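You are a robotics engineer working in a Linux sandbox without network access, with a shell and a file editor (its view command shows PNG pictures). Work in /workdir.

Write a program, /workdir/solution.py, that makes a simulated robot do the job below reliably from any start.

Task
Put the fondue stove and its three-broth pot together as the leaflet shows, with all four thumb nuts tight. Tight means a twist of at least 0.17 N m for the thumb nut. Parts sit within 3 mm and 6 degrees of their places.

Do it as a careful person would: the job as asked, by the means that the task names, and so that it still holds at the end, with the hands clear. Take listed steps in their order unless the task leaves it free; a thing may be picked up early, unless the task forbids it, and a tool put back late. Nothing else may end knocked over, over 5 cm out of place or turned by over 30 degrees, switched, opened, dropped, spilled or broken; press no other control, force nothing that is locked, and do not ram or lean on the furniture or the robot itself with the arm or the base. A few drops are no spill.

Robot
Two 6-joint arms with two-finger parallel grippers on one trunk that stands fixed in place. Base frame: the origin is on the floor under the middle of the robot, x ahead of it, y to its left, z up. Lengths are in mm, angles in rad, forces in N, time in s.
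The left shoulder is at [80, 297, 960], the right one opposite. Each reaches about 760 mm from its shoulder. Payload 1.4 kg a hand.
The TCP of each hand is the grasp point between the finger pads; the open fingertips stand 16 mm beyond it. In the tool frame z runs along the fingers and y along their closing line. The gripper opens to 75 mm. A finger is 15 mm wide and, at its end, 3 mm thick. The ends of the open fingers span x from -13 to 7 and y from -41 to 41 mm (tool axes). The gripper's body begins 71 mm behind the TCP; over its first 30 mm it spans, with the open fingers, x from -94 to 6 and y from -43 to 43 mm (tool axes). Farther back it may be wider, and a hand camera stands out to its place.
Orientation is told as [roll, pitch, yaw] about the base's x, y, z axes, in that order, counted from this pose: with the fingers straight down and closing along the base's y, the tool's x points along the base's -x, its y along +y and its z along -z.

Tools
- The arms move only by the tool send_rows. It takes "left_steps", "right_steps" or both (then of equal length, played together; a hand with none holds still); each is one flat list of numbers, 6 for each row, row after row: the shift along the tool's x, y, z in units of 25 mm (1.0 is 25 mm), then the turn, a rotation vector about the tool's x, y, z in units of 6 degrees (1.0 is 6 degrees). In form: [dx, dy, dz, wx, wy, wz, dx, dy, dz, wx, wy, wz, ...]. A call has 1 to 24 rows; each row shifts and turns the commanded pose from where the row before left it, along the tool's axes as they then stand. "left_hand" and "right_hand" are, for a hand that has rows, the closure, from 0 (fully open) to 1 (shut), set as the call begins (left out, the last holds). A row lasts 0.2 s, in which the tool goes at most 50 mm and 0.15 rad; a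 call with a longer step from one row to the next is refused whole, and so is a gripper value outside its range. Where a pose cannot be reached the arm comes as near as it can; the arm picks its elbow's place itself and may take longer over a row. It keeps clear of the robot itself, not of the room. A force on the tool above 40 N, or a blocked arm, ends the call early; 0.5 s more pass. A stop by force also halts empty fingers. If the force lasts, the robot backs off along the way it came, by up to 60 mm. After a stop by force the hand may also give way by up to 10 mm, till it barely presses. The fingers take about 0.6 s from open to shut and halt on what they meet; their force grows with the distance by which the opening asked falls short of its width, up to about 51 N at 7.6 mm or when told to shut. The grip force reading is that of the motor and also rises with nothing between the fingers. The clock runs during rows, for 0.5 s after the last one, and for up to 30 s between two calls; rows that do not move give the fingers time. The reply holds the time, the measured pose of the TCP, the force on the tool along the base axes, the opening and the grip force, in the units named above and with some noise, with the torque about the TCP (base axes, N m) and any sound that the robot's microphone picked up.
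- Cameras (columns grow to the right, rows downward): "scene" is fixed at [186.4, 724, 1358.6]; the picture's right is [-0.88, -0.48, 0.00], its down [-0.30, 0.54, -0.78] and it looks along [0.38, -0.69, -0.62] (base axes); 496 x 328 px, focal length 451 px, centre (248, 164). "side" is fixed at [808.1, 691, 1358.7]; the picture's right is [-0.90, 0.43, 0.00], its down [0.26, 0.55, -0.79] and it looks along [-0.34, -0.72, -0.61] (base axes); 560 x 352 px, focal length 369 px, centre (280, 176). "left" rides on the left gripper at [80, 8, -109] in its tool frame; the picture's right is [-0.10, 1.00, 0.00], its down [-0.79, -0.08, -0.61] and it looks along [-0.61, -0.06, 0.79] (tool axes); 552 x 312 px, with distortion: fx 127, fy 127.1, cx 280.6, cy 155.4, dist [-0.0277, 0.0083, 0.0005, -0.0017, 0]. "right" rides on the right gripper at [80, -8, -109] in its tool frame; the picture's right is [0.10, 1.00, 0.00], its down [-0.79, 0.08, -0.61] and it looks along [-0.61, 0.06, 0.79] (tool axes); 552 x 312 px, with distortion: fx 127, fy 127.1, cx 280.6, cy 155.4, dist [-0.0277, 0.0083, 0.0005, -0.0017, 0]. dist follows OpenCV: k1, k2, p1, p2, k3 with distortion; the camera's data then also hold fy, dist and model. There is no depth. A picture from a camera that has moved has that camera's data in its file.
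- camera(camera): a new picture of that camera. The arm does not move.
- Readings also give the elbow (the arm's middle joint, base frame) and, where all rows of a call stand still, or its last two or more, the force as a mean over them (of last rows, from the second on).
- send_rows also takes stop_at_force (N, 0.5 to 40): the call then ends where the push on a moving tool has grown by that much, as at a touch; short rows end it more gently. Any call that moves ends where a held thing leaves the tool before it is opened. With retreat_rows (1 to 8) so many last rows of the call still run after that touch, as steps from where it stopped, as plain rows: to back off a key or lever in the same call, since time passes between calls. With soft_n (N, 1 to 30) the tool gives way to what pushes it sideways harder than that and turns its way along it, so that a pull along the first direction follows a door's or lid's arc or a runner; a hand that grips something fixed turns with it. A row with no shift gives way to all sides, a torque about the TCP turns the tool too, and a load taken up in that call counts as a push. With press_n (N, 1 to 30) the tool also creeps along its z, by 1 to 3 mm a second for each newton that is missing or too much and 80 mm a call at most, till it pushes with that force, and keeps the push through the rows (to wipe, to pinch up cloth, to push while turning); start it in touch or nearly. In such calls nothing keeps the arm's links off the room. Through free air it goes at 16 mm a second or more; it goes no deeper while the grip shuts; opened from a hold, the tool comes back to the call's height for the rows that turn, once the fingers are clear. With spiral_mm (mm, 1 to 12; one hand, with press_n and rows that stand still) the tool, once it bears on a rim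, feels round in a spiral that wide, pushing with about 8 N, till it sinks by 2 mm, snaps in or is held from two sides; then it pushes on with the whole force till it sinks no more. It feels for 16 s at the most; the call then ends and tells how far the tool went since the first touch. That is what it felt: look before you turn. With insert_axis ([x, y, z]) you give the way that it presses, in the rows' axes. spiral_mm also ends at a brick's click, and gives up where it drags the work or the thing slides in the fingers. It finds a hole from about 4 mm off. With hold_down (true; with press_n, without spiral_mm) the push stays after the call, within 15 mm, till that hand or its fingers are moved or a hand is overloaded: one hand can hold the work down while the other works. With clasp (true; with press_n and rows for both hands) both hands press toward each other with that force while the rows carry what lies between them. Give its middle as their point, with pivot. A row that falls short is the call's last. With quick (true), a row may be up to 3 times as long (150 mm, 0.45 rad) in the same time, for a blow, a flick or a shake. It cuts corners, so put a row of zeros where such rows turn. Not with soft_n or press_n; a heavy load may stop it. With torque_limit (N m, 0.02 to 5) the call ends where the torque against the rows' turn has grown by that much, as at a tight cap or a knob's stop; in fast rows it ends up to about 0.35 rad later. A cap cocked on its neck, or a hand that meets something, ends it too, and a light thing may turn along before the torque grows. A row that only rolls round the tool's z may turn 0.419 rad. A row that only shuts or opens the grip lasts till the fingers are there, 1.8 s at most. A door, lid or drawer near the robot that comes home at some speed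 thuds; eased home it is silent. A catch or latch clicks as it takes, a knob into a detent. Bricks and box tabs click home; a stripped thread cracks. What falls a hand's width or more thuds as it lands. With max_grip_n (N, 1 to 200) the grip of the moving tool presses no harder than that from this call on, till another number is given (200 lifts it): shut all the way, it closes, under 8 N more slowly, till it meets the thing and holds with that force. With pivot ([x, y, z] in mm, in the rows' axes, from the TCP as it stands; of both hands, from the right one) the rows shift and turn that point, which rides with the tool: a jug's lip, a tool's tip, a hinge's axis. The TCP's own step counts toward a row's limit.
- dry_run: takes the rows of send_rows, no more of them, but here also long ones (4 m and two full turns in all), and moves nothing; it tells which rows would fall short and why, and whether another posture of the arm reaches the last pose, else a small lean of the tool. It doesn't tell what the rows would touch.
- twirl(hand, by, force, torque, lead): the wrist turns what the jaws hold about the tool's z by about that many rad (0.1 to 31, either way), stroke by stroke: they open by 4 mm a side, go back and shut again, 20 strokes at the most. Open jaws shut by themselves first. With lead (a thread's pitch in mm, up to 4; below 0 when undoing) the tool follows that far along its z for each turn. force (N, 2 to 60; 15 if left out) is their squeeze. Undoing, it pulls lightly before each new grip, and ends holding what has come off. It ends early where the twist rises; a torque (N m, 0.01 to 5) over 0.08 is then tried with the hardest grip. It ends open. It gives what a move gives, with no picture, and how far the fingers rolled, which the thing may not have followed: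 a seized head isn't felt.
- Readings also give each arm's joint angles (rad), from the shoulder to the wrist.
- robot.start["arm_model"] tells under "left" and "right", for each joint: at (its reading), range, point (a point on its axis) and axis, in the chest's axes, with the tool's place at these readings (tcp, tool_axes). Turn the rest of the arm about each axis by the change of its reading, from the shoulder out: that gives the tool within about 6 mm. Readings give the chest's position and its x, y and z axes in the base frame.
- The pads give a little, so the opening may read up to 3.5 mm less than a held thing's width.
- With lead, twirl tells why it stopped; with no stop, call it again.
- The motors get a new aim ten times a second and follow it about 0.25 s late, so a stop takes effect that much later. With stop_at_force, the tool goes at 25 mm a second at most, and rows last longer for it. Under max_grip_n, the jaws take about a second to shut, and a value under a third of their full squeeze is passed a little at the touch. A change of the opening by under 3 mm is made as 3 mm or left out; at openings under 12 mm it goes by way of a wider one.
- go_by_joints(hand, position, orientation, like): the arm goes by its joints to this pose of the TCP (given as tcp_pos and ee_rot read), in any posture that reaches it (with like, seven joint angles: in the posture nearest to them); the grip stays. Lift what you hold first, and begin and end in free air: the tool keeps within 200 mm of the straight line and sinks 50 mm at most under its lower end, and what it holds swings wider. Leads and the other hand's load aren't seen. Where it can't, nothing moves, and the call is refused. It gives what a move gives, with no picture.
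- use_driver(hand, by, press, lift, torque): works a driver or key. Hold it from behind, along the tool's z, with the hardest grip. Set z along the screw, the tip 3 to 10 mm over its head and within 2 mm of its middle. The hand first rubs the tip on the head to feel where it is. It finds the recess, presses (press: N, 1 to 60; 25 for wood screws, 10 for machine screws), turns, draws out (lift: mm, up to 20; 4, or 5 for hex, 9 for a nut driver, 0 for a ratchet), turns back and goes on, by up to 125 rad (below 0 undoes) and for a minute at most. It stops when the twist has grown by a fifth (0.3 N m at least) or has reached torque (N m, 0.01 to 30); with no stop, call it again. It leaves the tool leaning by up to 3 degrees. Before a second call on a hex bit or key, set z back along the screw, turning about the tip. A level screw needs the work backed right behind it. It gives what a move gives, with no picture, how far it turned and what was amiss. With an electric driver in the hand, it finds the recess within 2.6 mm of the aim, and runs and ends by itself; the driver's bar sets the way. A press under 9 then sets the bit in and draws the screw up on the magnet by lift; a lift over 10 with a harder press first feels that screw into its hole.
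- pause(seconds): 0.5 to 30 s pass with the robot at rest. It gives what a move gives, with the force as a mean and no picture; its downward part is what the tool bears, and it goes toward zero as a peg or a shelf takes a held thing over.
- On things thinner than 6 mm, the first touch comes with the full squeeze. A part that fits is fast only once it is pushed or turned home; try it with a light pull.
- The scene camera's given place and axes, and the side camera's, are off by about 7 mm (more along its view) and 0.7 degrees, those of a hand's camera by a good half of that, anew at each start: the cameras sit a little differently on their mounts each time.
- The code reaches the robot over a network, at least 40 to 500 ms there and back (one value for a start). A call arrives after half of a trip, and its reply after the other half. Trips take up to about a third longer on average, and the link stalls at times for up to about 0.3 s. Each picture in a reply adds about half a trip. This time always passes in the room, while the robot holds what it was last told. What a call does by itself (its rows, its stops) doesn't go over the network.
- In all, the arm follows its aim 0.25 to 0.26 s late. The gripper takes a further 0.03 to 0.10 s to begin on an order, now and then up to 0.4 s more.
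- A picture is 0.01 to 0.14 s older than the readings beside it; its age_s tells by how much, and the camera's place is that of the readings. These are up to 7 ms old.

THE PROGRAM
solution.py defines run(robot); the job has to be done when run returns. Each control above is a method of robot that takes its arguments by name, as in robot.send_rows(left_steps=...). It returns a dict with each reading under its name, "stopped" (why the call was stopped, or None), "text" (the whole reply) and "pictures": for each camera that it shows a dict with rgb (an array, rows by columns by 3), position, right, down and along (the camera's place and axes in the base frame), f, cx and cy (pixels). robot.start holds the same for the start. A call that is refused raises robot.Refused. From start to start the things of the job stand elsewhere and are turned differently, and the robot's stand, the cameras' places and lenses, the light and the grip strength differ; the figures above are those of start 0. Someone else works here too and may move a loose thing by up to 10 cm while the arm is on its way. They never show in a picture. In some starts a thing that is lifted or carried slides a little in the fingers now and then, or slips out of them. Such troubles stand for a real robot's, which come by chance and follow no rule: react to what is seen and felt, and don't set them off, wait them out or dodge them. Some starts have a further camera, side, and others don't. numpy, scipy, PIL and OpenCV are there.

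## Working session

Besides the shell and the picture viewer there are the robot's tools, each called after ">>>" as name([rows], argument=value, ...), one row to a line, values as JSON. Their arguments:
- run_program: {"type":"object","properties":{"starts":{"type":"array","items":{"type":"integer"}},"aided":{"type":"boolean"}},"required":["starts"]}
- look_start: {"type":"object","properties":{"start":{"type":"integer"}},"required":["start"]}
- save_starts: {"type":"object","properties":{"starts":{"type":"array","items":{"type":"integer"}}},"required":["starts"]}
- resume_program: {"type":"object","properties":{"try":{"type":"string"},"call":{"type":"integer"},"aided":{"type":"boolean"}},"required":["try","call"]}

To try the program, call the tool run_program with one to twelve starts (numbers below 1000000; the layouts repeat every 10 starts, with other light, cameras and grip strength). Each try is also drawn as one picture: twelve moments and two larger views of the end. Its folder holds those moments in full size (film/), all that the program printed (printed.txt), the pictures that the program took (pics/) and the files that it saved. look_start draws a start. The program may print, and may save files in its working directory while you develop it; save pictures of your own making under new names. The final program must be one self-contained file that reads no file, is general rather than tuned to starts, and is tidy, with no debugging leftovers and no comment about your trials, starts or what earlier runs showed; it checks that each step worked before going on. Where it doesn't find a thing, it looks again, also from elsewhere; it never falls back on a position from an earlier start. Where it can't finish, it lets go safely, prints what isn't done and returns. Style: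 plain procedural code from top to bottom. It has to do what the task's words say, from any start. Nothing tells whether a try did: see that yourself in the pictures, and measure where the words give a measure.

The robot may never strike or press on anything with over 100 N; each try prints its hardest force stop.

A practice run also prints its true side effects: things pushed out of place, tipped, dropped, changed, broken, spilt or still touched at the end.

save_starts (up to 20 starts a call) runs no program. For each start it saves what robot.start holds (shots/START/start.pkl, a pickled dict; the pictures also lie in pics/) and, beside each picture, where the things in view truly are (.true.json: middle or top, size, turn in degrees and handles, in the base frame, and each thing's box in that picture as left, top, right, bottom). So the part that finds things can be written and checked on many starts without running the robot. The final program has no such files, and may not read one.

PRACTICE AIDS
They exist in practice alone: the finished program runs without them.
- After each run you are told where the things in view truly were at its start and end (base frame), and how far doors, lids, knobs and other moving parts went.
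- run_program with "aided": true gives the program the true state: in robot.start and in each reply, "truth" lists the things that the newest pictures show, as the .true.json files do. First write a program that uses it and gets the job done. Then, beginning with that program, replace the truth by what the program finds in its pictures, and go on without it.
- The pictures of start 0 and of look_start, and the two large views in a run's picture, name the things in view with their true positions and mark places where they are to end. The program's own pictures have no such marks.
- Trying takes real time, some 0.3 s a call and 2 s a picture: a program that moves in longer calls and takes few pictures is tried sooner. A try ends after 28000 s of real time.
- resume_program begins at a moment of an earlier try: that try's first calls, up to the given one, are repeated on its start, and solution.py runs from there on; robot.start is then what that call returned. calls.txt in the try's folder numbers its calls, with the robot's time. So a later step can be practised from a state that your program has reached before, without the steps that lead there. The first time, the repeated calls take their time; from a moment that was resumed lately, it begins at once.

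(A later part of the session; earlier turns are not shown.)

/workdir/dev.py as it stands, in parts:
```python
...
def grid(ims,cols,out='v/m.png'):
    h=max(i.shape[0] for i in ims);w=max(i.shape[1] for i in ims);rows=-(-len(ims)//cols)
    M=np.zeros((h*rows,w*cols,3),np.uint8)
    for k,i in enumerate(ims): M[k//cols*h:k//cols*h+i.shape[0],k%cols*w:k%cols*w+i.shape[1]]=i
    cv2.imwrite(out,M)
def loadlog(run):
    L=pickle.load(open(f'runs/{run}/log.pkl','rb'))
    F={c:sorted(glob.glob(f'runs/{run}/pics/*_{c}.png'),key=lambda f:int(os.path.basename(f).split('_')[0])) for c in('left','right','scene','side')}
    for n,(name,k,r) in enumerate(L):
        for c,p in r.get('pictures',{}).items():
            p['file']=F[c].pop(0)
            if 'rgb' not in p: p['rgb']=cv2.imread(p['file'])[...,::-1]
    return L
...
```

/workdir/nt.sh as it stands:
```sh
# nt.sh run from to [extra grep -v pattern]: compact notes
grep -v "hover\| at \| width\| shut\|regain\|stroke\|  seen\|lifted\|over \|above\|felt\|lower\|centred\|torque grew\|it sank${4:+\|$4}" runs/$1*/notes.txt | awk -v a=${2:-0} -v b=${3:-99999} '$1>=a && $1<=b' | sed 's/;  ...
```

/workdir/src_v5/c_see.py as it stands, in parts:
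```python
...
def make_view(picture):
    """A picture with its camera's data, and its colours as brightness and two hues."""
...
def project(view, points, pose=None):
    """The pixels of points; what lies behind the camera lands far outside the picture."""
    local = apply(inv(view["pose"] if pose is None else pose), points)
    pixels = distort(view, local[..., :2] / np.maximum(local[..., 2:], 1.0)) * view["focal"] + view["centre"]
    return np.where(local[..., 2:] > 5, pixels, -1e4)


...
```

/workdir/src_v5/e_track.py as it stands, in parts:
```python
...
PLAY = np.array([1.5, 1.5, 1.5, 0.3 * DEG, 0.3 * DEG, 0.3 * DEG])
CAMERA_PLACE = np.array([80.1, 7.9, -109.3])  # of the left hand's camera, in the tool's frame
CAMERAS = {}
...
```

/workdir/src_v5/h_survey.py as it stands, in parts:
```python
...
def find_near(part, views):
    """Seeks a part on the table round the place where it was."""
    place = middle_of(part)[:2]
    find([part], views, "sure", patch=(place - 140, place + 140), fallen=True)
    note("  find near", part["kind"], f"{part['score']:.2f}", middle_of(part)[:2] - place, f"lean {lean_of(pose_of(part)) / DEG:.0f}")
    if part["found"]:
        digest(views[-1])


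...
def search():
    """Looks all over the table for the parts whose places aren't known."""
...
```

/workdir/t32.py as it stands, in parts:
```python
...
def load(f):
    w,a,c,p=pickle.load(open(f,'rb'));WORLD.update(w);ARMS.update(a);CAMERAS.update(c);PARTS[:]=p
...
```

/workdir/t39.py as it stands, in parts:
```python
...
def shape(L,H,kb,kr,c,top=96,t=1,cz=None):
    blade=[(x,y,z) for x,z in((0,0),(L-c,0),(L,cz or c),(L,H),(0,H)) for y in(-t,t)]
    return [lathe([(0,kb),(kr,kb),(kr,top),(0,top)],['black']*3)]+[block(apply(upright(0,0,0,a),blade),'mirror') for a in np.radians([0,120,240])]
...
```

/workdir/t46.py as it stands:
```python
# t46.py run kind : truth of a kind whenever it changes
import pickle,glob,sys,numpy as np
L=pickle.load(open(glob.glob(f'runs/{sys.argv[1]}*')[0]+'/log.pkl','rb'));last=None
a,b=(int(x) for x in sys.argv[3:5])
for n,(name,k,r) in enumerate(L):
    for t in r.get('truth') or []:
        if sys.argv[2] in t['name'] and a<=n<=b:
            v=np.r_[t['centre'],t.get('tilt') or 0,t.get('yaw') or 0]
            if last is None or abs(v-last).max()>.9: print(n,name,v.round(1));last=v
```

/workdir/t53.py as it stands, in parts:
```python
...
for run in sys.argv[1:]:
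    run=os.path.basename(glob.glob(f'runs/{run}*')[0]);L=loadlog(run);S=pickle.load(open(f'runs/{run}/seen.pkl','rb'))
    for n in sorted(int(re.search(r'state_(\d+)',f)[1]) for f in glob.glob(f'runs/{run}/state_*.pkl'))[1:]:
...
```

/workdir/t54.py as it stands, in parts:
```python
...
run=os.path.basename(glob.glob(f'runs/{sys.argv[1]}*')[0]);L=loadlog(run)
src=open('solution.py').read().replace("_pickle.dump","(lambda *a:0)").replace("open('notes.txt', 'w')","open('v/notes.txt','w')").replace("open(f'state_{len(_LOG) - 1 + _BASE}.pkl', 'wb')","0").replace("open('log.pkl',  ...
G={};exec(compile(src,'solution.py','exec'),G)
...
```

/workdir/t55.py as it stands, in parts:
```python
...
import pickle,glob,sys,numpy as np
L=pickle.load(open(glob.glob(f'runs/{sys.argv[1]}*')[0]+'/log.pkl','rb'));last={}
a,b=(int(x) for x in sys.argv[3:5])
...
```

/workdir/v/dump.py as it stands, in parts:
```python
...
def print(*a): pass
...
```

```bash
cd /workdir; cat src/d_arm.py
```

```text
# ---------------------------------------------------------------- arms

JOINTS = [0, 1, 3, 4, 5, 6]
LEVER = np.array([1, 1, 1, 200, 200, 200.0])
SIDES = {"left": 1, "right": -1}
DEAD_BANDS = np.array([0.05, 0.32, 0.1, 0.65, 0.35, 0.45]) * DEG  # how far friction holds each joint back
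SCATTER = np.array([0.08, 0.15, 0.3, 0.25, 0.2, 0.2]) * DEG  # how far off its forecast a joint comes to rest
WORLD = {}
ARMS = {}


def make_arm(start, name):
    model = start["arm_model"][name]
    chest = frame(start["chest position"], squared(start["chest axes"]))
    points = apply(chest, model["point"])[JOINTS]
    axes = unit(np.array(model["axis"])[JOINTS] @ chest[:3, :3].T)
    twists = np.zeros((6, 4, 4))
    for twist, point, axis in zip(twists, points, axes):
        twist[:3, :3], twist[:3, 3] = skew(axis), np.cross(point, axis)
    at = np.array(model["at"])[JOINTS]
    return {"name": name, "points": points, "axes": axes, "joints": twists, "at": at,
            "range": np.array(model["range"])[JOINTS].T, "tool": chest @ frame(model["tcp"], squared(model["tool_axes"])),
            "angles": at.copy(), "opening": 75, "load": None, "errors": np.zeros(6), "play": np.eye(4),
            "adrift": True, "way": np.zeros(6), "sag": np.zeros(6), "sag_variance": np.full(6, (0.3 * DEG) ** 2)}


def forward(arm, angles):
    """The TCP's pose and the joints' points and axes, for one set of joint angles or many."""
    pose, points, axes = np.eye(4) * np.ones(np.shape(angles)[:-1] + (1, 1)), [], []
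    for k, twist in enumerate(arm["joints"]):
        points.append(pose[..., :3, :3] @ arm["points"][k] + pose[..., :3, 3])
        axes.append(pose[..., :3, :3] @ arm["axes"][k])
        turn = (angles[..., k] - arm["at"][k])[..., None, None]
        pose = pose @ (np.eye(4) + np.sin(turn) * twist + (1 - np.cos(turn)) * twist @ twist)
    return pose @ arm["tool"], np.stack(points, -2), np.stack(axes, -2)


def inverse(arm, poses, guess=None, rounds=25):
    """The joint angles for TCP poses, and by how many mm they miss."""
    angles = np.ones(poses.shape[:-2] + (1,)) * (arm["at"] if guess is None else guess)
    if guess is None:
        turn = bearing(poses[..., :3, 3] - 240 * poses[..., :3, 2] - arm["points"][0])
        angles[..., 0] += wrap(turn - bearing(arm["points"][3] - arm["points"][0])) * arm["axes"][0, 2]
    for _ in range(rounds):
        pose, points, axes = forward(arm, angles)
        turn = np.cross(pose[..., :3, :3], poses[..., :3, :3], axis=-2).sum(-1) / 2
        miss = np.concatenate([poses[..., :3, 3] - pose[..., :3, 3], turn], -1) * LEVER
        if norm(miss).max() < 0.005:
            break
        slopes = np.concatenate([np.cross(axes, pose[..., None, :3, 3] - points), axes], -1) * LEVER
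        step = np.linalg.solve(slopes @ np.swapaxes(slopes, -1, -2) + 30 * np.eye(6), slopes @ miss[..., None])[..., 0]
        angles = np.clip(angles + step / np.maximum(1, np.abs(step).max(-1, keepdims=True) / 0.3), *arm["range"])
    return angles, norm(miss)


def tool(arm, angles=None):
    """Where the TCP truly is, as far as the pictures have told."""
    return forward(arm, (arm["angles"] if angles is None else angles) + arm["errors"])[0] @ arm["play"]


def solve(arm, poses, guess=None):
    """The joint readings at which the TCP truly has these poses, and by how many mm they miss."""
    angles, miss = inverse(arm, poses @ inv(arm["play"]), guess)
    return angles - arm["errors"], miss


def take_readings(reply):
    WORLD["reply"] = reply
    for name, arm in ARMS.items():
        axes = Rotation.from_euler("xyz", reply[name + "_ee_rot"]).as_matrix() @ FINGERS_DOWN
        arm["angles"] = inverse(arm, frame(reply[name + "_tcp_pos"], axes), np.array(reply[name + "_joint angles"])[JOINTS])[0]
        arm["width"] = reply[name + "_gripper_width"]


def commanded(arm):
    """The pose that the robot was last told to hold. After a stop that isn't known, and a move by the joints sets it anew."""
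    if arm["adrift"]:
        robot, name = WORLD["robot"], arm["name"]
        pose = forward(arm, arm["angles"] + arm["sag"])[0]
        turn = Rotation.from_matrix(pose[:3, :3] @ FINGERS_DOWN.T).as_euler("xyz")
        try:
            take_readings(robot.go_by_joints(hand=name, position=pose[:3, 3].tolist(), orientation=turn.tolist(),
                                             like=WORLD["reply"][name + "_joint angles"]))
            arm.update(told=pose, way=np.zeros(6), adrift=False)
        except robot.Refused:
            arm["told"] = forward(arm, arm["angles"])[0]
    return arm["told"]


def send(names, **options):
    """Sends rows to the named arms and takes in the reply."""
    reply = WORLD["robot"].send_rows(**options)
    take_readings(reply)
    for name in names:
        ARMS[name]["adrift"] |= bool(reply["stopped"]) or "out of reach" in reply["text"]
    return reply


def rows_along(arm, orders):
    """The rows that command an arm to one set of joint angles after the other."""
    rows, pose = [], commanded(arm)
    for ahead in forward(arm, orders)[0]:
        step = inv(pose) @ ahead
        row = np.r_[step[:3, 3], rotvec(step)]
        row /= max(1, norm(row[:3]) / 49, norm(row[3:]) / 0.148)
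        pose = pose @ frame(row[:3], rot(row[3:]))
        rows += np.r_[row[:3] / 25, row[3:] / (6 * DEG)].tolist()
    arm["told"] = pose
    return rows


def orders_for(arm, track):
    """The joint angles to command for a track: each joint has to run ahead by what its load and its friction cost."""
    orders, steps = [], np.diff(np.vstack([arm["angles"], track]), axis=0)
    commanded(arm)
    for angles, step in zip(track, steps):
        arm["way"] = np.clip(arm["way"] + step / (0.04 * DEG), -1, 1)
        orders.append(angles + arm["sag"] + DEAD_BANDS * arm["way"])
    return np.array(orders)


def learn_sag(arm, travel):
    """Refines, after a move in free air, how far each joint sags under its load."""
    lag = inverse(arm, arm["told"], arm["angles"])[0] - arm["angles"] - arm["sag"]
    moved = np.abs(travel) > 0.15 * DEG
    surprise = lag - np.where(moved, DEAD_BANDS * arm["way"], np.clip(lag, -DEAD_BANDS, DEAD_BANDS))
    arm["sag_variance"] += (0.4 * SCATTER) ** 2 + (0.004 * norm(travel)) ** 2
    gain = arm["sag_variance"] / (arm["sag_variance"] + SCATTER ** 2)
    arm["sag"] += gain * np.clip(surprise, -2 * DEG, 2 * DEG)
    arm["sag_variance"] *= 1 - gain * moved


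def holding(arm):
    return arm["load"] is not None and abs(arm["width"] - arm["held"]) < max(0.6 * arm["held"], 0.5)


def play(orders, opening=None, **options):
    """Commands arms through their lists of joint angles. Tells whether a limit on torque ended the move."""
    count = max(map(len, orders.values())) + 1
    for first in range(0, count, 24):
        for name, angles in orders.items():
            numbers = np.minimum(np.arange(first, min(first + 24, count)), len(angles) - 1)
            options[name + "_steps"] = rows_along(ARMS[name], angles[numbers])
            if opening is not None:
                ARMS[name]["opening"] = opening
                options[name + "_hand"] = 1 - opening / 75
        reply = send(orders, **options)
        for name in orders:
            check(not ARMS[name]["load"] or holding(ARMS[name]), f"a part slipped out of the {name} hand")
        if reply["stopped"]:
            check("torque" in reply["stopped"], reply["stopped"])
            return True
    return False


def between(poses, pace):
    """Poses along straight lines through the given ones, at most pace mm apart; a turn counts at a lever."""
    steps = []
    for start, end in zip(poses[:-1], poses[1:]):
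        step = gap(end, start)
        count = int(max(norm(step[:3]), 280 * norm(step[3:])) / pace) + 1
        steps.append(nudged(start, np.outer(np.arange(1, count + 1) / count, step)))
    return np.concatenate(steps)


def follow(tracks, free=True, **options):
    """Leads hands from where they are along tracks of joint angles; free tells that they touch nothing."""
    before = {name: ARMS[name]["angles"] for name in tracks}
    stopped = play({name: orders_for(ARMS[name], track) for name, track in tracks.items()}, **options)
    for name, angles in before.items():
        if free and not ARMS[name]["adrift"]:
            learn_sag(ARMS[name], ARMS[name]["angles"] - angles)
    return stopped


def glide(goals, pace=30, **options):
    """Moves hands, each through its list of poses."""
    return follow({name: solve(ARMS[name], between([tool(ARMS[name])] + list(poses), pace), ARMS[name]["angles"])[0]
                   for name, poses in goals.items()}, **options)


def settle(arm, goal, slack, tries=4):
    """Brings the TCP to a pose in small steps, till it is within so many mm of it."""
    for _ in range(tries):
        if norm(gap(goal, tool(arm)) * [1, 1, 0.5, 60, 60, 60]) < slack:
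            break
        glide({arm["name"]: [goal]}, pace=8)


def creep(arm, point, shift):
    """Shifts a point that rides with the hand by a few mm, and tells how far it should have gone.

    Only the first three joints turn, as they stick least, and the shoulder never turns back upward."""
    order = inverse(arm, commanded(arm), arm["angles"])[0]
    _, points, axes = forward(arm, arm["angles"] + arm["errors"])
    slopes, weights = np.cross(axes[:3], point - points[:3]), np.array([1, 1, 0.1])
    down = -np.sign(slopes[1, 2])
    for _ in range(2):
        step = np.linalg.solve(slopes * weights @ slopes.T + 100 * np.eye(3), slopes * weights @ shift)
        slopes[1] *= step[1] * down >= 0
    order[:3] += step
    order[1] += (down - arm["way"][1]) * DEAD_BANDS[1]
    arm["way"][1] = down
    play({arm["name"]: order[None]})
    return step @ slopes


def feel_round(arm):
    """Lets the robot press the held part lightly on a rim and feel round in a spiral for the way in."""
    rows = {arm["name"] + "_steps": [0.0] * 12}
    send([arm["name"]], **rows, press_n=2, spiral_mm=4, insert_axis=(-tool(arm)[2, :3]).tolist())
    arm["adrift"] = True
    check(holding(arm), f"a part slipped out of the {arm['name']} hand")


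def set_jaws(arm, opening):
    arm["opening"] = opening
    send([arm["name"]], **{arm["name"] + "_steps": [0.0] * 6, arm["name"] + "_hand": 1 - opening / 75})


def connect(robot):
    WORLD.clear()
    WORLD["robot"] = robot
    for name in SIDES:
        ARMS[name] = make_arm(robot.start, name)
    take_readings(robot.start)
```

```bash
cd /workdir; export OMP_NUM_THREADS=1 OPENBLAS_NUM_THREADS=1; cat > t56.py <<'E'
# t56.py runs : all slip-outs: kind, hand height and place when it stopped, how the part lay after
import pickle,glob,sys,re,numpy as np
for pat in sys.argv[1:]:
  for d in sorted(glob.glob(f'runs/{pat}*')):
    try: N=open(d+'/notes.txt').read().splitlines()
    except: continue
    L=None;last=''
    for i,l in enumerate(N):
        if re.match(r'\d+ (fit|park) ',l): last=l
        if 'TROUBLE a part slipped' in l:
            if L is None: L=pickle.load(open(d+'/log.pkl','rb'))
            n=int(l.split()[0]);side='left' if 'left hand' in l else 'right'
            r=L[n][2];p0=L[n-1][2].get(side+'_tcp_pos') or L[n-2][2].get(side+'_tcp_pos')
            kind=last.split()[2];row=re.search(r'STOP\s+(\d+)',N[i-1]);
            nxt=next((x for x in N[i+1:] if 'find near' in x or 'search' in x),'')
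            T=[(t['centre'],t.get('tilt')) for t in r.get('truth') or [] if {'leg':'leg','cup':'cup','tin':'tin'}.get(kind,kind) in t['name']]
            T=[(np.round(c).tolist(),round(a or 0)) for c,a in T if (a or 0)>8]
            print(d[5:],n,last.split()[1],kind,'row',row and row.group(1),np.round(p0),np.round(r[side+'_tcp_pos']),T,'|',re.sub(r'^\d+\s+','',nxt)[:60])
E
python3 t56.py 015 020 021 022
```

```text
015_start38 858 fit nut row None [507. 106. 756.] [507. 107. 788.] [] | find near nut 0.72 [-1.3 -1.3] lean 0
015_start38 1025 fit nut row None [509. 104. 793.] [505.  84. 918.] [] | find near nut 0.31 [0. 0.] lean 1
015_start38 1115 fit nut row None [ 461. -112.  910.] [398. -64. 915.] [] | find near nut 0.24 [0. 0.] lean 5
021_start50 131 fit cover row None [383.  20. 757.] [381.  18. 793.] [] | find near cover 0.46 [1.3 1.3] lean 0
021_start50 253 fit leg row None [358. 273. 842.] [388. 226. 947.] [([363.0, 314.0, 750.0], 90)] | find near leg 0.53 [-26.7 96.] lean 90
021_start50 401 fit ring row None [630. 216. 786.] [560. 161. 932.] [] | find near ring 0.58 [10.7 25.3] lean 0
021_start50 1224 fit pot row None [493. -13. 933.] [501. -16. 924.] [([552.0, -64.0, 895.0], 24)] | find near pot 0.12 [0. 0.] lean 3
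021_start51 842 fit nut row None [543. 192. 797.] [506.  98. 902.] [] | find near nut 0.73 [14.7 70.7] lean 0
021_start55 103 fit cup row None [ 438. -212.  807.] [ 500. -190.  912.] [] | find near cup 0.66 [-102.7 -8.] lean 0
022_start71 629 park nut row None [504. 355. 761.] [503. 354. 795.] [([505.0, 319.0, 747.0], 180)] | find near nut 0.49 [-1.3 -32.] lean 0
022_start71 647 park nut row None [388. 442. 795.] [389. 318. 796.] [([505.0, 320.0, 746.0], 180)] | find near nut 0.51 [50.7 42.7] lean 0
022_start77 1290 fit pot row None [ 685. -245.  851.] [ 601. -252.  955.] [] | find near pot 0.32 [16. 102.7] lean 0
022_start83 547 fit nut row None [425.  81. 790.] [408.  41. 896.] [([524.0, 21.0, 753.0], 90)] | find near nut 0.37 [0. 0.] lean 1
```

```bash
cd /workdir; export OMP_NUM_THREADS=1 OPENBLAS_NUM_THREADS=1; bash nt.sh 022_start73 0 140 | head -50; python3 t46.py 022_start73 tin 0 400 | head; python3 t46.py 022_start73 dish 0 400 | head -30
```

```text
17 survey bas54 pot41 rin69 tin59 cov53 cup67 snu67 dis42 gua42 leg63 leg60 leg52 leg51 nut58 nut55 nut54 nut52 div56
17 draw base 708 [656.7 -97.3 740 0 0 0] [-42 -9 0]
41  drawn base 0.92/226 [-38.9 -8.3 1] [617.2 -102.7 740 -0 0 0.6]
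41 hook dish [690.7 279.3] left cost 10.0 tilt 45 
43 STOP  15 (left hand): the held thing left the tool
43 TROUBLE  15 (left hand): the held thing left the tool 
47 hook dish [696 309.6] left cost 10.3 tilt 55 
60   find near dish 0.47 [-29.3 17.3] lean 0
60 park tin [451.1 260.5] left cost 9.8 tilt 35 
67   find near tin 0.68 [-84 61.3] lean 0
67 TROUBLE the tin was not where it had been 
71   review cup [488.7 -132 754]
76   find near cup 0.62 [-62.7 34.7] lean 0
76   review nut [555.9 88.2 746.5]
81   find near nut 0.43 [-80 32] lean 0
86   search [('cover', (0.27), [474.0, 92.0, 749.0])]
92   search [('cover', (0.26), [474.0, 92.0, 749.0])]
98   search [('cover', (0.25), [474.0, 92.0, 749.0])]
104   search [('cover', (0.25), [474.0, 92.0, 749.0])]
110   search [('cover', (0.24), [474.0, 92.0, 749.0])]
110 park dish [491.1 40.5] left cost 9.6 tilt 50 
134  parked dish 0.18/151 [24.1 -3.8 -0 -0 -0 0.9]
138   find near dish 0.33 [0 0] lean 0
138   review tin [397.9 46.5 759]
0 start [479. -19. 759.   0. 108.]
43 send_rows [ 398.   43.  759.    0. -130.]
124 send_rows [1055. -410.   24.   88.  -86.]
125 camera [1055. -408.   24.   88.  -86.]
126 send_rows [1054. -409.   24.   88.  -86.]
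0 start [734. 280. 750.   0. 174.]
53 send_rows [703. 299. 750.   0. 175.]
119 send_rows [702. 298. 750.   0. 175.]
120 send_rows [700. 298. 751.   1. 172.]
122 send_rows [696. 298. 779.   2. 172.]
124 send_rows [492.  43. 783.   2. 114.]
125 camera [492.  43. 783.   3. 114.]
126 send_rows [498.  36. 777.   7. 114.]
129 send_rows [498.  36. 776.   7. 114.]
130 send_rows [498.  37. 776.   8. 114.]
131 send_rows [498.  37. 777.   8. 114.]
132 send_rows [500.  34. 777.   7. 113.]
133 send_rows [499.  34. 777.   7. 113.]
185 send_rows [496.  39. 777.   7. 116.]
258 send_rows [493.  55. 779.  19. 122.]
259 send_rows [492.  56. 779.  19. 122.]
260 send_rows [492.  56. 778.  19. 122.]
262 send_rows [492.  55. 779.  19. 121.]
263 send_rows [486.  55. 779.  18. 121.]
264 send_rows [483.  54. 778.   7. 120.]
296 send_rows [486.  54. 778.   7. 120.]
298 send_rows [499.  61. 776.  23. 116.]
299 send_rows [495.  78. 769.  26. 111.]
```

```bash
cd /workdir; export OMP_NUM_THREADS=1 OPENBLAS_NUM_THREADS=1; python3 - <<'E'
import pickle,glob,numpy as np
L=pickle.load(open('runs/022_start73/log.pkl','rb'))
for n in range(33,48):
    name,k,r=L[n]
    if 'left_tcp_pos' in r: print(n,name,{a:(len(b)//6 if 'steps' in a else b) for a,b in k.items() if a not in('like','position','orientation')},np.round(r['left_tcp_pos']),r['left_gripper_width'],r['left_ft_force'],np.round(r['right_tcp_pos']),r['right_gripper_width'],(r.get('stopped') or '')[:40])
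E
cat src/e_track.py
```

```text
33 send_rows {'left_steps': 13, 'right_steps': 13} [544. -46. 806.] 5.5 [4.2, -2.7, -2.2] [ 547. -174.  795.] 5.5 
34 send_rows {'left_steps': 2} [544. -45. 806.] 5.5 [2.6, -2.0, -2.7] [ 547. -174.  795.] 5.5 
35 send_rows {'left_steps': 1, 'left_hand': 0.6} [544. -46. 807.] 29.5 [1.4, -0.7, -1.6] [ 547. -174.  795.] 5.5 
36 send_rows {'left_steps': 5} [544. -45. 847.] 29.5 [0.5, 0.1, -1.0] [ 547. -174.  795.] 5.5 
38 send_rows {'right_steps': 2} [544. -45. 847.] 29.5 [-0.7, -0.7, -1.2] [ 547. -173.  794.] 5.5 
39 send_rows {'right_steps': 1, 'right_hand': 0.6} [544. -45. 847.] 29.5 [0.8, -0.5, -2.0] [ 547. -174.  794.] 29.5 
40 send_rows {'right_steps': 5} [544. -45. 848.] 29.5 [0.1, -0.5, -1.9] [ 546. -174.  835.] 29.5 
42 send_rows {'right_steps': 17} [544. -45. 849.] 29.5 [1.1, 0.3, -1.6] [ 289. -320. 1019.] 29.5 
43 send_rows {'left_steps': 24, 'left_hand': 0.96} [595. 170. 906.] 4.1 [-1.6, -0.7, -0.6] [ 287. -321. 1019.] 29.5 stopped in row 15 (left hand): the held 
44 go_by_joints {'hand': 'left'} [595. 170. 906.] 4.1 [-0.3, 0.0, 0.0] [ 287. -321. 1019.] 29.5 
45 send_rows {'left_steps': 2} [596. 169. 907.] 4.1 [-1.7, 0.8, -1.5] [ 287. -321. 1019.] 29.5 
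46 send_rows {'left_steps': 1, 'left_hand': 0.732} [596. 170. 907.] 19.9 [0.0, -0.7, -0.9] [ 287. -321. 1019.] 29.5 
47 send_rows {'left_steps': 5} [595. 170. 949.] 19.9 [0.6, 0.6, -2.4] [ 287. -321. 1019.] 29.5 

# ---------------------------------------------------------------- where things are
# One Kalman filter holds the arms' errors, the cameras' mounts and the parts. Each camera and part
# has an offset from its carrier: the room (None), an arm or the stove's base.

PLAY = np.array([1.5, 1.5, 1.5, 0.3 * DEG, 0.3 * DEG, 0.3 * DEG])
CAMERA_PLACE = np.array([80.1, 7.9, -109.3])  # of the left hand's camera, in the tool's frame
CAMERAS = {}
PARTS = []


def doubts(across, height, lean, yaw):
    return np.array([across, across, height, lean * DEG, lean * DEG, yaw * DEG])


def enlist(item, doubt):
    size = len(WORLD["cov"])
    item["slot"] = np.arange(size, size + len(doubt))
    WORLD["cov"] = np.pad(WORLD["cov"], (0, len(doubt)))
    WORLD["items"].append(item)
    loosen(item, doubt)
    return item


def loosen(item, doubt):
    WORLD["cov"][item["slot"], item["slot"]] += np.square(doubt)


def unsettle(part, doubt, about=None):
    """Adds to the doubt of a part's pose; it is told in the axes of about, or in upright ones at the part's middle."""
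    about = frame(middle_of(part)) if about is None else about
    spread = inv(adjoint(pose_of(part))) @ adjoint(about) * doubt
    WORLD["cov"][np.ix_(part["slot"], part["slot"])] += spread @ spread.T


def reset(part, pose, doubt):
    """Forgets what was known of a part; it now rests in the room at about this pose."""
    part.update(carrier=None, offset=pose, found=True, missed=0)
    WORLD["cov"][part["slot"]] = WORLD["cov"][:, part["slot"]] = 0
    unsettle(part, doubt)


def pose_of(item):
    if item is None:
        return np.eye(4)
    return tool(item) if "joints" in item else pose_of(item["carrier"]) @ item["offset"]


def middle_of(part):
    return apply(pose_of(part), part["shape"][0]["middle"])


def motion_of(item):
    """How the item moves with each of the filter's unknowns."""
    if item is None:
        return np.zeros((6, len(WORLD["cov"])))
    motion = motion_of(item.get("carrier"))
    if "joints" in item:
        _, points, axes = forward(item, item["angles"] + item["errors"])
        motion[:, item["slot"][:6]] = np.hstack([np.cross(points, axes), axes]).T
    if "slot" in item:
        motion[:, item["slot"][-6:]] += adjoint(pose_of(item))
    return motion


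def correct(step):
    for item in WORLD["items"]:
        own = step[item["slot"]]
        key = "play" if "joints" in item else "offset"
        item[key] = item[key] @ frame(own[-6:-3], rot(own[-3:]))
        if "joints" in item:
            item["errors"] = item["errors"] + own[:6]


def age_play(arm, least=0.01):
    """What the pictures told of an arm's play holds only near where they were taken."""
    pose = forward(arm, arm["angles"])[0]
    kept = (1 - least) * np.exp(-(norm(gap(pose, arm["seen_at"]) * LEVER) / 300) ** 2)
    arm["seen_at"] = pose
    arm["play"] = frame(kept * arm["play"][:3, 3], rot(kept * rotvec(arm["play"])))
    WORLD["cov"][arm["slot"][6:]] *= kept
    WORLD["cov"][:, arm["slot"][6:]] *= kept
    loosen(arm, np.r_[np.zeros(6), PLAY * np.sqrt(1 - kept ** 2)])


def hand_over(item, carrier):
    """From now on the item moves with this carrier."""
    pose = pose_of(item)
    change = np.eye(len(WORLD["cov"]))
    change[item["slot"]] += inv(adjoint(pose)) @ (motion_of(item["carrier"]) - motion_of(carrier))
    WORLD["cov"] = change @ WORLD["cov"] @ change.T
    item.update(carrier=carrier, offset=inv(pose_of(carrier)) @ pose)


def believe(item, pose, doubt, seen_from=None):
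    """Takes in that the item is at a pose, or appears there to a camera, within a doubt in its own axes."""
    now = pose_of(item)
    step = inv(now) @ pose
    slopes = inv(adjoint(now)) @ (motion_of(item) - motion_of(seen_from))
    gain = WORLD["cov"] @ slopes.T @ inv(slopes @ WORLD["cov"] @ slopes.T + np.diag(np.square(doubt)))
    WORLD["cov"] -= gain @ slopes @ WORLD["cov"]
    correct(gain @ np.r_[step[:3, 3], rotvec(step)])


def start_tracking(start):
    WORLD.update(cov=np.zeros((0, 0)), items=[])
    CAMERAS.clear()
    PARTS.clear()
    for arm in ARMS.values():
        arm["seen_at"] = tool(arm)
        enlist(arm, np.r_[np.full(6, 1.6 * DEG), PLAY])
    for name, arm in ARMS.items():
        pose = make_view(start["pictures"][name])["pose"]
        mount = frame(CAMERA_PLACE * [1, SIDES[name], 1], (inv(tool(arm)) @ pose)[:3, :3])
        camera = {"carrier": arm, "offset": mount, "mount": mount, "bias": gap(pose, tool(arm) @ mount)[:3]}
        CAMERAS[name] = enlist(camera, doubts(2.7, 5.5, 0.25, 0.25))


def fingers_of(arm):
    offsets = {side: frame((0, side * arm["width"] / 2, 0)) for side in (-1, 1)}
    return [{"kind": "finger", "carrier": arm, "shape": FINGERS[side], "offset": offset, "pose": tool(arm) @ offset}
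            for side, offset in offsets.items()]


def blinds_of(arm, own):
    """Rough shapes of an arm that hide what lies behind them."""
    blinds = [{"shape": HAND, "pose": tool(arm)}]
    if own:
        return blinds
    blinds += [{"shape": FINGER_BLINDS[side], "pose": finger["pose"]} for side, finger in zip((-1, 1), fingers_of(arm))]
    joints = forward(arm, arm["angles"] + arm["errors"])[1]
    for start, end in zip(joints[:-1], joints[1:]):
        axis = unit(end - start)
        side = unit(np.cross(axis, [0.3, 0.9, 0.1]))
        link = lathe([(0, -45), (52, -45), (52, norm(end - start) + 45), (0, norm(end - start) + 45)], ["blind"] * 3)
        blinds.append({"shape": [link], "pose": frame(start, np.column_stack([side, np.cross(axis, side), axis]))})
    return blinds


def take_view(name):
    """Takes a picture with a hand's camera. Its place, less a steady bias, is a fresh reading of the arm."""
    camera, arm = CAMERAS[name], ARMS[name]
    view = make_view(WORLD["robot"].camera(camera=name)["pictures"][name])
    hand = view["pose"] @ inv(camera["mount"])
    camera["bias"] += 0.12 * (gap(hand, forward(arm, arm["angles"])[0])[:3] - camera["bias"])
    view["angles"] = arm["angles"] = inverse(arm, shifted(hand, -camera["bias"]), arm["angles"])[0]
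    age_play(arm)
    view.update(camera=camera, pose=pose_of(camera), fingers=fingers_of(arm),
                blinds=[blind for other in ARMS.values() for blind in blinds_of(other, other is arm)])
    return view


def move_view(view, pose):
    """Gives a view a better camera pose; what hides things from it goes along."""
    for blind in view["blinds"]:
        blind["pose"] = pose @ inv(view["pose"]) @ blind["pose"]
    for finger in view["fingers"]:
        finger["pose"] = pose @ inv(view["camera"]["offset"]) @ finger["offset"]
    view["pose"] = pose


def scene_for(view):
    """The parts whose places are known, with their poses brought up to date, and the camera's own fingers."""
    parts = [part for part in PARTS if part["found"]]
    for part in parts:
        part["pose"] = pose_of(part)
    return parts + view["fingers"]


def evidence(edges, misses, weights):
    """The normal equations that a thing's edges give for its motion; a common shift or swelling counts little."""
    slopes = np.column_stack([edges["slope"], np.cross(edges["world"], edges["slope"]),
                              edges["normal"], edges["outward"], misses])
    sums = slopes.T @ (slopes * weights[:, None])
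    bias = np.diag([0.12, 0.12, 0.25]) ** 2
    sums -= sums[:, 6:9] @ inv(sums[6:9, 6:9] + inv(bias)) @ sums[6:9]
    return sums[:6, :6], sums[:6, 9]


def digest(view, reaches=(5, 4, 3, 2, 2)):
    """Fits all that is known to the edges in a picture. Notes for each part how much of it showed as expected."""
    size = len(WORLD["cov"])
    total = np.zeros(size)
    for reach in reaches:
        things = scene_for(view)
        edges = expected_edges(view, things, range(len(things)))
        misses, weights = match_edges(view, edges, reach)
        robust = weights / (1 + (misses / (0.25 * reach)) ** 2) / 0.8 ** 2
        matrix, vector, camera = np.zeros((size, size)), np.zeros(size), motion_of(view["camera"])
        for k, thing in enumerate(things):
            own = edges["thing"] == k
            worth = edges["worth"][own]
            thing["shown"] = worth.sum()
            thing["support"] = (worth * (weights[own] > 0.3 * worth) * (abs(misses[own]) < 1)).sum() / max(worth.sum(), 1e-9)
            if own.sum() > 5 and (reach > 2 or thing["support"] > 0.35):
                square, line = evidence({key: value[own] for key, value in edges.items()}, misses[own], robust[own])
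                motion = motion_of(thing) - camera
                matrix += motion.T @ square @ motion
                vector += motion.T @ line
        cov = np.linalg.solve(np.eye(size) + WORLD["cov"] @ matrix, WORLD["cov"])
        step = cov @ (vector + matrix @ total) - total
        correct(step)
        total += step
        move_view(view, pose_of(view["camera"]))
    WORLD["cov"] = (cov + cov.T) / 2
```

```bash
cd /workdir; export OMP_NUM_THREADS=1 OPENBLAS_NUM_THREADS=1; bash nt.sh 022_start83 520 700 | head -30; bash nt.sh 022_start71 960 1100 | head -24; ls runs/022_start71 runs/022_start83 | head -80 | tr '\n' ' '
```

```text
536  parked nut 1.00/40 [2.8 2.1 0 0 -0 -0]
536 fit nut [680.9 -34.3] right cost 15.1 tilt 50 
547 STOP  5 (right hand): the held thing left the tool
547 TROUBLE a part slipped out of the right hand 
555   find near nut 0.37 [0 0] lean 1
561   search [('nut', (0.49), [527.0, 25.0, 746.0])]
561 TROUBLE no grip takes the nut to its place 
561 TROUBLE no grip takes the nut to its place 
561 TROUBLE no grip takes the nut to its place 
561 TROUBLE no grip takes the nut to its place 
561 TROUBLE no grip takes the nut to its place 
561 TROUBLE no grip takes the nut to its place 
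561 TROUBLE no grip takes the nut to its place 
561 TROUBLE no grip takes the nut to its place 
561 TROUBLE no grip takes the nut to its place 
561 TROUBLE no grip takes the nut to its place 
561 TROUBLE no grip takes the nut to its place 
561 TROUBLE no grip takes the nut to its place 
1040  tight 6.03 nut 0.89/39 [-67.1 67.1 108.7]
1040 fit nut [498.2 -64.8] left cost 2.1 tilt 45 
1063   sunk nut 0.70/21 [0.8 -0.6 -0.8 -0 0.4 0.1]
1064  probe nut 0.71/23 [1.4 -1 0.1 0 0.4 0.3]
1066  spiral nut 0.65/16 [0.8 -1.5 -11.7 -1.1 1.3 1.3] base 0.88/91 [563.8 2.3 1.2]
1071  left nut 0.77/43 [-0.9 0.8 -3.7 -0 -0.1 1.2] base 0.95/40 [564.2 2.8 1.3]
1073  left nut 0.69/29 [-0.9 0.5 -4.1 0.1 -0.2 1.2] base 0.92/65 [562.8 3.2 1.3]
1075  left nut 0.77/27 [0.1 0.5 -4.6 0.1 -0.5 1.2] base 0.85/110 [562.7 2.5 1.3]
1075 TROUBLE the nut doesn't sit in its place 
1075 fit nut [497.3 -66] right cost 2.1 tilt 35 
runs/022_start71: calls.txt film film.png log.pkl notes.txt pics printed.txt seen.pkl solution.py state_1040.pkl state_105.pkl state_142.pkl state_17.pkl state_178.pkl state_219.pkl state_253.pkl state_288.pkl state_322.pkl state_355.pkl state_399.pkl state_621.pkl state_72.pkl state_890.pkl  runs/022_start83: calls.txt film film.png log.pkl notes.txt pics printed.txt seen.pkl solution.py state_116.pkl state_154.pkl state_17.pkl state_225.pkl state_280.pkl state_311.pkl state_369.pkl state_403.pkl state_438.pkl state_476.pkl state_513.pkl 
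```

```bash
cd /workdir; export OMP_NUM_THREADS=1 OPENBLAS_NUM_THREADS=1; cat dev.py | head -60; cat > t57.py <<'E'
# t57.py run x y z half scale n... : crops round a world point, no overlay
exec(open('dev.py').read())
run=os.path.basename(glob.glob(f'runs/{sys.argv[1]}*')[0]);P=np.array([float(x) for x in sys.argv[2:5]]);h=int(sys.argv[5]);s=float(sys.argv[6])
L=loadlog(run);S=pickle.load(open(f'runs/{run}/seen.pkl','rb'));ims=[]
for a in sys.argv[7:]:
    n=max(k for k in S if k<=int(a))
    v=make_view(next(iter(L[n][2]['pictures'].values())));v['pose']=S[n]['pose']
    im=np.ascontiguousarray(next(iter(L[n][2]['pictures'].values()))['rgb'][...,::-1])
    u=project(v,P[None])[0].astype(int);im=cv2.copyMakeBorder(im,200,200,200,200,0)
    c=im[u[1]+200-h:u[1]+200+h,u[0]+200-h:u[0]+200+h][::-1,::-1]
    if c.shape[:2]!=(2*h,2*h): continue
    c=cv2.resize(c,None,fx=s,fy=s,interpolation=cv2.INTER_CUBIC);cv2.putText(c,str(n),(3,14),0,.5,(0,255,255));ims.append(c)
grid(ims,min(5,len(ims)))
E
python3 t57.py 022_start83 524 21 752 32 4 551 553 555 558 561; cp v/m.png v/m1.png;  python3 t57.py 022_start71 505 320 746 32 4 633 635 637 1044 1046
```

```text
import pickle,glob,json,sys,time,os
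SRC=sorted(glob.glob('/workdir/src/*.py'))
for f in SRC: exec(compile(open(f).read(),f,'exec'))
np.set_printoptions(precision=2,suppress=True,linewidth=170)
NAMES={'steel drip dish':'dish','black burner cup':'cup','blue fuel tin':'tin','brass flame cover':'cover','snuffer lid':'snuffer','wooden leg':'leg','black support ring':'ring','red enamel pot':'pot','three-way divider':'divider','splash guard':'guard','thumb nut':'nut'}
BASES=[(551,-50),(601,0),(651,0),(651,-100),(601,-100),(601,-150),(501,-50),(601,-50),(601,-50),(501,-100)]
def truth(i):
    T=[('base',upright(*BASES[i%10],TABLE))]
    for f in sorted(glob.glob(f'shots/{i%10}/pics/*.true.json')+glob.glob(f'shots/{i%10+10}/pics/*.true.json')):
        for t in json.load(open(f))['things']:
            k=NAMES[t['name']];P=upright(*t['centre'][:2],TABLE,t['yaw']*DEG)
            if k=='divider': P=P@upright(0,-16.5,0,np.pi/2)
            if not any(kk==k and norm(PP[:3,3]-P[:3,3])<5 for kk,PP in T): T.append((k,P))
    return T
def draw(view,things=None,s=2,flip=True):
    im=cv2.resize(np.clip(view['rgb'],0,255).astype(np.uint8)[...,::-1],None,fx=s,fy=s,interpolation=cv2.INTER_CUBIC)
    if things:
        e=expected_edges(view,things,range(len(things)))
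        for p in e['pixel']: cv2.circle(im,tuple(int(round(x*16)) for x in (p+.5)*s-.5),10 if s<4 else 16,(0,255,0),-1,cv2.LINE_AA,4)
    return im[::-1,::-1].copy() if flip and view['focal'][0]<200 else im
def grid(ims,cols,out='v/m.png'):
    h=max(i.shape[0] for i in ims);w=max(i.shape[1] for i in ims);rows=-(-len(ims)//cols)
    M=np.zeros((h*rows,w*cols,3),np.uint8)
    for k,i in enumerate(ims): M[k//cols*h:k//cols*h+i.shape[0],k%cols*w:k%cols*w+i.shape[1]]=i
    cv2.imwrite(out,M)
def loadlog(run):
    L=pickle.load(open(f'runs/{run}/log.pkl','rb'))
    F={c:sorted(glob.glob(f'runs/{run}/pics/*_{c}.png'),key=lambda f:int(os.path.basename(f).split('_')[0])) for c in('left','right','scene','side')}
    for n,(name,k,r) in enumerate(L):
        for c,p in r.get('pictures',{}).items():
            p['file']=F[c].pop(0)
            if 'rgb' not in p: p['rgb']=cv2.imread(p['file'])[...,::-1]
    return L
class Replay:
    Refused=RuntimeError
    def __init__(s,L): s.L=L;s.start=L[0][2];s.n=0
    def __getattr__(s,name):
        def f(**k):
            s.n+=1
            if s.n>=len(s.L) or s.L[s.n][0]!=name: raise SystemExit(f'replay ends at {s.n}')
            return s.L[s.n][2]
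        return f
def views_of(L):
    """take the views of a log in turn"""
    R=Replay(L);connect(R);start_tracking(R.start);yield None
    for n in range(1,len(L)):
        if L[n][0]=='camera':
            R.n=n-1;v=take_view(L[n][1]['camera']);v['n']=n;yield v
        elif 'left_tcp_pos' in L[n][2]: take_readings(L[n][2])
def scatter(groups,xr,yr,title='',size=200):
    im=np.full((size,size,3),255,np.uint8);f=lambda x,y:(int((x-xr[0])/(xr[1]-xr[0])*size),int(size-(y-yr[0])/(yr[1]-yr[0])*size))
    cv2.line(im,f(xr[0],0),f(xr[1],0),(200,)*3);cv2.line(im,f(0,yr[0]),f(0,yr[1]),(200,)*3);cv2.rectangle(im,(0,0),(size-1,size-1),(0,0,0))
    for X,c in zip(groups,((0,0,255),(255,0,0),(0,160,0),(0,0,0))):
        for x,y in X: cv2.circle(im,f(x,y),1,c,-1)
    cv2.putText(im,title,(3,12),0,.4,(0,0,0));return im
```

View /workdir/v/m1.png

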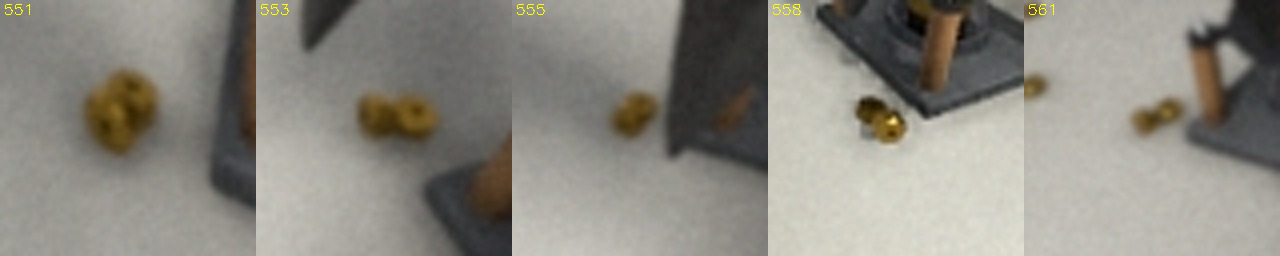

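View /workdir/v/m.png

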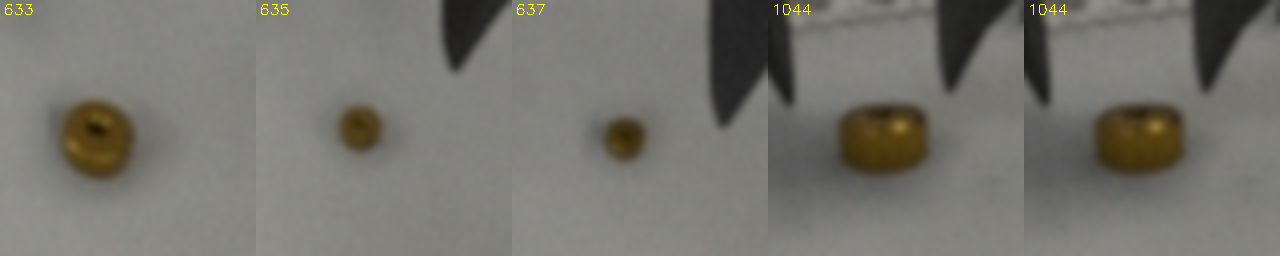

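```bash
cd /workdir; export OMP_NUM_THREADS=1 OPENBLAS_NUM_THREADS=1; cat rp.py; cat t32.py | head -30; cat devlog.py; cat mk.sh; bash nt.sh 022_start83 505 548 | head; cat t31.py | head -40
```

```text
# exec(open('rp.py').read()); replay(run, upto) : replays a run's own program from its last checkpoint till call upto (exclusive)
import pickle,glob,os,re,sys,time
def _loadlog(run):
    L=pickle.load(open(f'runs/{run}/log.pkl','rb'))
    F={c:sorted(glob.glob(f'runs/{run}/pics/*_{c}.png'),key=lambda f:int(os.path.basename(f).split('_')[0])) for c in('left','right','scene','side')}
    for name,k,r in L:
        for c,p in r.get('pictures',{}).items(): p['file']=F[c].pop(0)
    return L
class _R:
    Refused=RuntimeError
    def __init__(s,L,n,upto,each): s.L,s.n,s.upto,s.each=L,n,upto,each;s.start=L[0][2]
    def __getattr__(s,name):
        def f(**k):
            s.n+=1
            if s.each: s.each(s.n,name,k)
            if s.n>=s.upto or s.L[s.n][0]!=name: raise SystemExit(s.n)
            r=s.L[s.n][2]
            for p in r.get('pictures',{}).values(): p['rgb']=cv2.imread(p['file'])[...,::-1]
            return r
        return f
def replay(run,upto,each=None,patch='',frm=None):
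    global R
    exec(open(f'runs/{run}/solution.py').read().split('# ---- development wrapper')[0]+'\nimport traceback as _tb\ndef err(P): return np.r_[P[:3, 3], rotvec(P) / DEG]\ndef note(*a): pass\n'+patch,globals())
    np.set_printoptions(precision=1,suppress=True,linewidth=170)
    L=_loadlog(run);n=max(k for k in (int(re.search(r'state_(\d+)',f)[1]) for f in glob.glob(f'runs/{run}/state_*.pkl')) if k<(frm or upto))
    w,a,c,p=pickle.load(open(f'runs/{run}/state_{n}.pkl','rb'));R=_R(L,n,upto,each);WORLD.clear();WORLD.update(w,robot=R,reply=L[n][2]);ARMS.update(a);CAMERAS.update(c);PARTS[:]=p
    try: assemble()
    except SystemExit as e:
        if e.code!=upto: print('replay diverged at',e.code)
exec(open('dev.py').read())
def note(*a): print(*a)
def load(f):
    w,a,c,p=pickle.load(open(f,'rb'));WORLD.update(w);ARMS.update(a);CAMERAS.update(c);PARTS[:]=p
def why(arm,poses,opening,things,own,rise,top=8):
    s0=strain(arm,poses);s1=strain(arm,shifted(poses,UP*rise));ok=np.isfinite(s0)&np.isfinite(s1);idx=np.argwhere(ok);print('reachable',np.isfinite(s0).sum(),ok.sum())
    if not ok.any(): return
    b=hand_blocks(arm,opening);ap=np.min([clearances(shifted(poses[ok],UP*z),b,things) for z in(0,18,40)],0);sp=ap-[room_needed(t,own) for t in things];tr=trespass(poses[ok],b)
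    for j in np.argsort(-sp.min(1)+100*np.isinf(tr))[:top]: print(idx[j],f'strain {s0[ok][j]:.1f} {s1[ok][j]:.1f} tres {tr[j]:.1f}',[(t['kind'],round(x,1)) for t,x in zip(things,sp[j]) if x<4])
if __name__=='__main__':
    for f in (15,70):
        load(f'runs/014_start28/state_{f}.pkl')
        print([(p['kind'],middle_of(p).round().tolist()) for p in PARTS]);print(ARMS['left']['errors']/DEG,WORLD['patch'])
    d=named('dish')[0];why(ARMS['left'],pose_of(d)@hooks_of(GRIPS['dish']),3,known_parts(),d,45)
    print([(k,P[:2,3]) for k,P in truth(8)])

# ---- development wrapper (not in the final program)
import pickle as _pickle, time as _time, traceback as _tb
np.set_printoptions(precision=1, suppress=True, linewidth=170)
_LOG = []; _NOTES = []; _SEEN = {}
def err(P): return np.r_[P[:3, 3], rotvec(P) / DEG]
def note(*a): _NOTES.append(f'{len(_LOG) - 1} ' + ' '.join(' '.join(str(x).split()).replace('[ ', '[').replace(' ]', ']') if isinstance(x, np.ndarray) else str(x) for x in a))
def _strip(r):
    r = dict(r); r['pictures'] = {c: {k: v for k, v in p.items() if k != 'rgb'} for c, p in r.get('pictures', {}).items()}
    return r
class _Spy:
    def __init__(s, robot): s.r = robot; s.start = robot.start; s.Refused = robot.Refused; _LOG.append(('start', {}, _strip(robot.start)))
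    def __getattr__(s, n):
        def f(**k):
            r = getattr(s.r, n)(**k); _LOG.append((n, k, _strip(r)))
            if r.get('stopped'): note('STOP', r['stopped'])
            if 'out of reach' in r.get('text', ''): note('REACH', r['text'].split('out of reach')[1][35:140])
            return r
        return f
_digest = digest
def digest(view, *a):
    _digest(view, *a); arm = view['camera']['carrier']
    _SEEN[len(_LOG) - 1] = dict(pose=view['pose'], tool=tool(arm) if arm else None, things=[(t['kind'], t['pose'], t.get('support'), t.get('shown'), t['offset'][1, 3]) for t in scene_for(view)])
_fill = fill
def fill(seat):
    if _LOG[-1][0] != 'start': _pickle.dump(({k: v for k, v in WORLD.items() if k not in ('robot', 'reply')}, ARMS, CAMERAS, PARTS), open(f'state_{len(_LOG) - 1 + _BASE}.pkl', 'wb'))
    return _fill(seat)
_BASE = 0; _STATE = None
#STATE
if _STATE:
    import base64 as _b64, zlib as _z
    def begin(robot):
        w, a, c, p = _pickle.loads(_z.decompress(_b64.b64decode(_STATE)))
        WORLD.update(w, robot=robot); ARMS.update(a); CAMERAS.update(c); PARTS[:] = p
        for part in PARTS: part['shape'] = SHAPES[part['kind']]
        for seat in WORLD['seats']:
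            if not seat['done']: seat.update(SEATS[seat['kind']]); seat['offset'][2, 3] = seat['height']
_run = run
def run(robot):
    t0 = _time.time(); c0 = _time.process_time()
    try: _run(_Spy(robot))
    except BaseException: print(_tb.format_exc()[-900:])
    finally:
        _pickle.dump(_LOG, open('log.pkl', 'wb')); _pickle.dump(_SEEN, open('seen.pkl', 'wb')); open('notes.txt', 'w').write('\n'.join(_NOTES) + '\n')
        print('DEV calls', len(_LOG), 'pics', sum(n == 'camera' for n, k, r in _LOG), 'real', round(_time.time() - t0), 'cpu', round(_time.process_time() - c0))
# mk.sh [run file] [state file to resume from]
cd /workdir; cat src/*.py ${1:-z_run.py} devlog.py > solution.py
if [ -n "$2" ]; then python - "$2" <<'PY'
import sys,base64,zlib,re
f=sys.argv[1];s=open('solution.py').read()
open('solution.py','w').write(s.replace('#STATE',"_BASE = %s; _STATE = %r"%(re.search(r'state_(\d+)',f)[1],base64.b64encode(zlib.compress(open(f,'rb').read())).decode())))
PY
fi
python -m pyflakes solution.py 2>/dev/null | grep -v redefinition | head; python -c "import solution"
505   sunk ring 0.94/130 [-0.5 -1.1 -8.4 0.5 1 -0.4]
506  probe ring 0.95/151 [1 -0.2 -8.3 0 0.6 0.2]
513  left ring 0.94/233 [1 -0.6 1.3 0.1 -0.1 0.3] base 0.92/58 [614 -102.4 0.9]
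513 park nut [421.1 89.2] left cost 15.5 tilt 20 
536  parked nut 1.00/40 [2.8 2.1 0 0 -0 -0]
536 fit nut [680.9 -34.3] right cost 15.1 tilt 50 
547 STOP  5 (right hand): the held thing left the tool
547 TROUBLE a part slipped out of the right hand 
exec(open('t13.py').read().split("if __name__")[0])
for i in map(int,sys.argv[1:]):
    setup(i)
    for seat in WORLD['seats'][:5]: named(seat['kind'])[0].update(carrier=PARTS[0],offset=seat['offset'].copy(),seat=seat)
    legs=sorted(named('leg'),key=lambda p:norm(pose_of(p)[:2,3]-[60,300]));homes=[pose_of(l) for l in legs]
    for j in (0,2,3):
        leg=legs[j];others=[l for l in legs if l is not leg]
        for l,seat in zip(others,WORLD['seats'][5:]): l.update(carrier=PARTS[0],offset=seat['offset'].copy())
        o=f'{i} r{norm(homes[j][:2,3]-[60,300]):.0f} ';t0=time.time()
        for yaw in (0,45,90,135):
            leg.update(carrier=None,offset=upright(*homes[j][:2,3],0,yaw*DEG)@LYING)
            if room_round(apply(pose_of(leg),SKINS['leg']),leg).min()<1: o+=' | x';continue
            p=best_righting(leg)
            o+=f" | {yaw}: {p['cost']:.1f}"+(f" {'lie' if lean_of(p['goal'])>1 else 'up'} {p['arm']['name'][0]} s{p['slant']/DEG:.0f} t{180-lean_of(p['grip'])/DEG:.0f}" if np.isfinite(p['cost']) else '')
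        print(o,f'{time.time()-t0:.0f}s',flush=True)
for n,a in ARMS.items(): print(n,strain(a,station(*HOMES[n])[None]),solve(a,station(*HOMES[n]))[0]/DEG)
```

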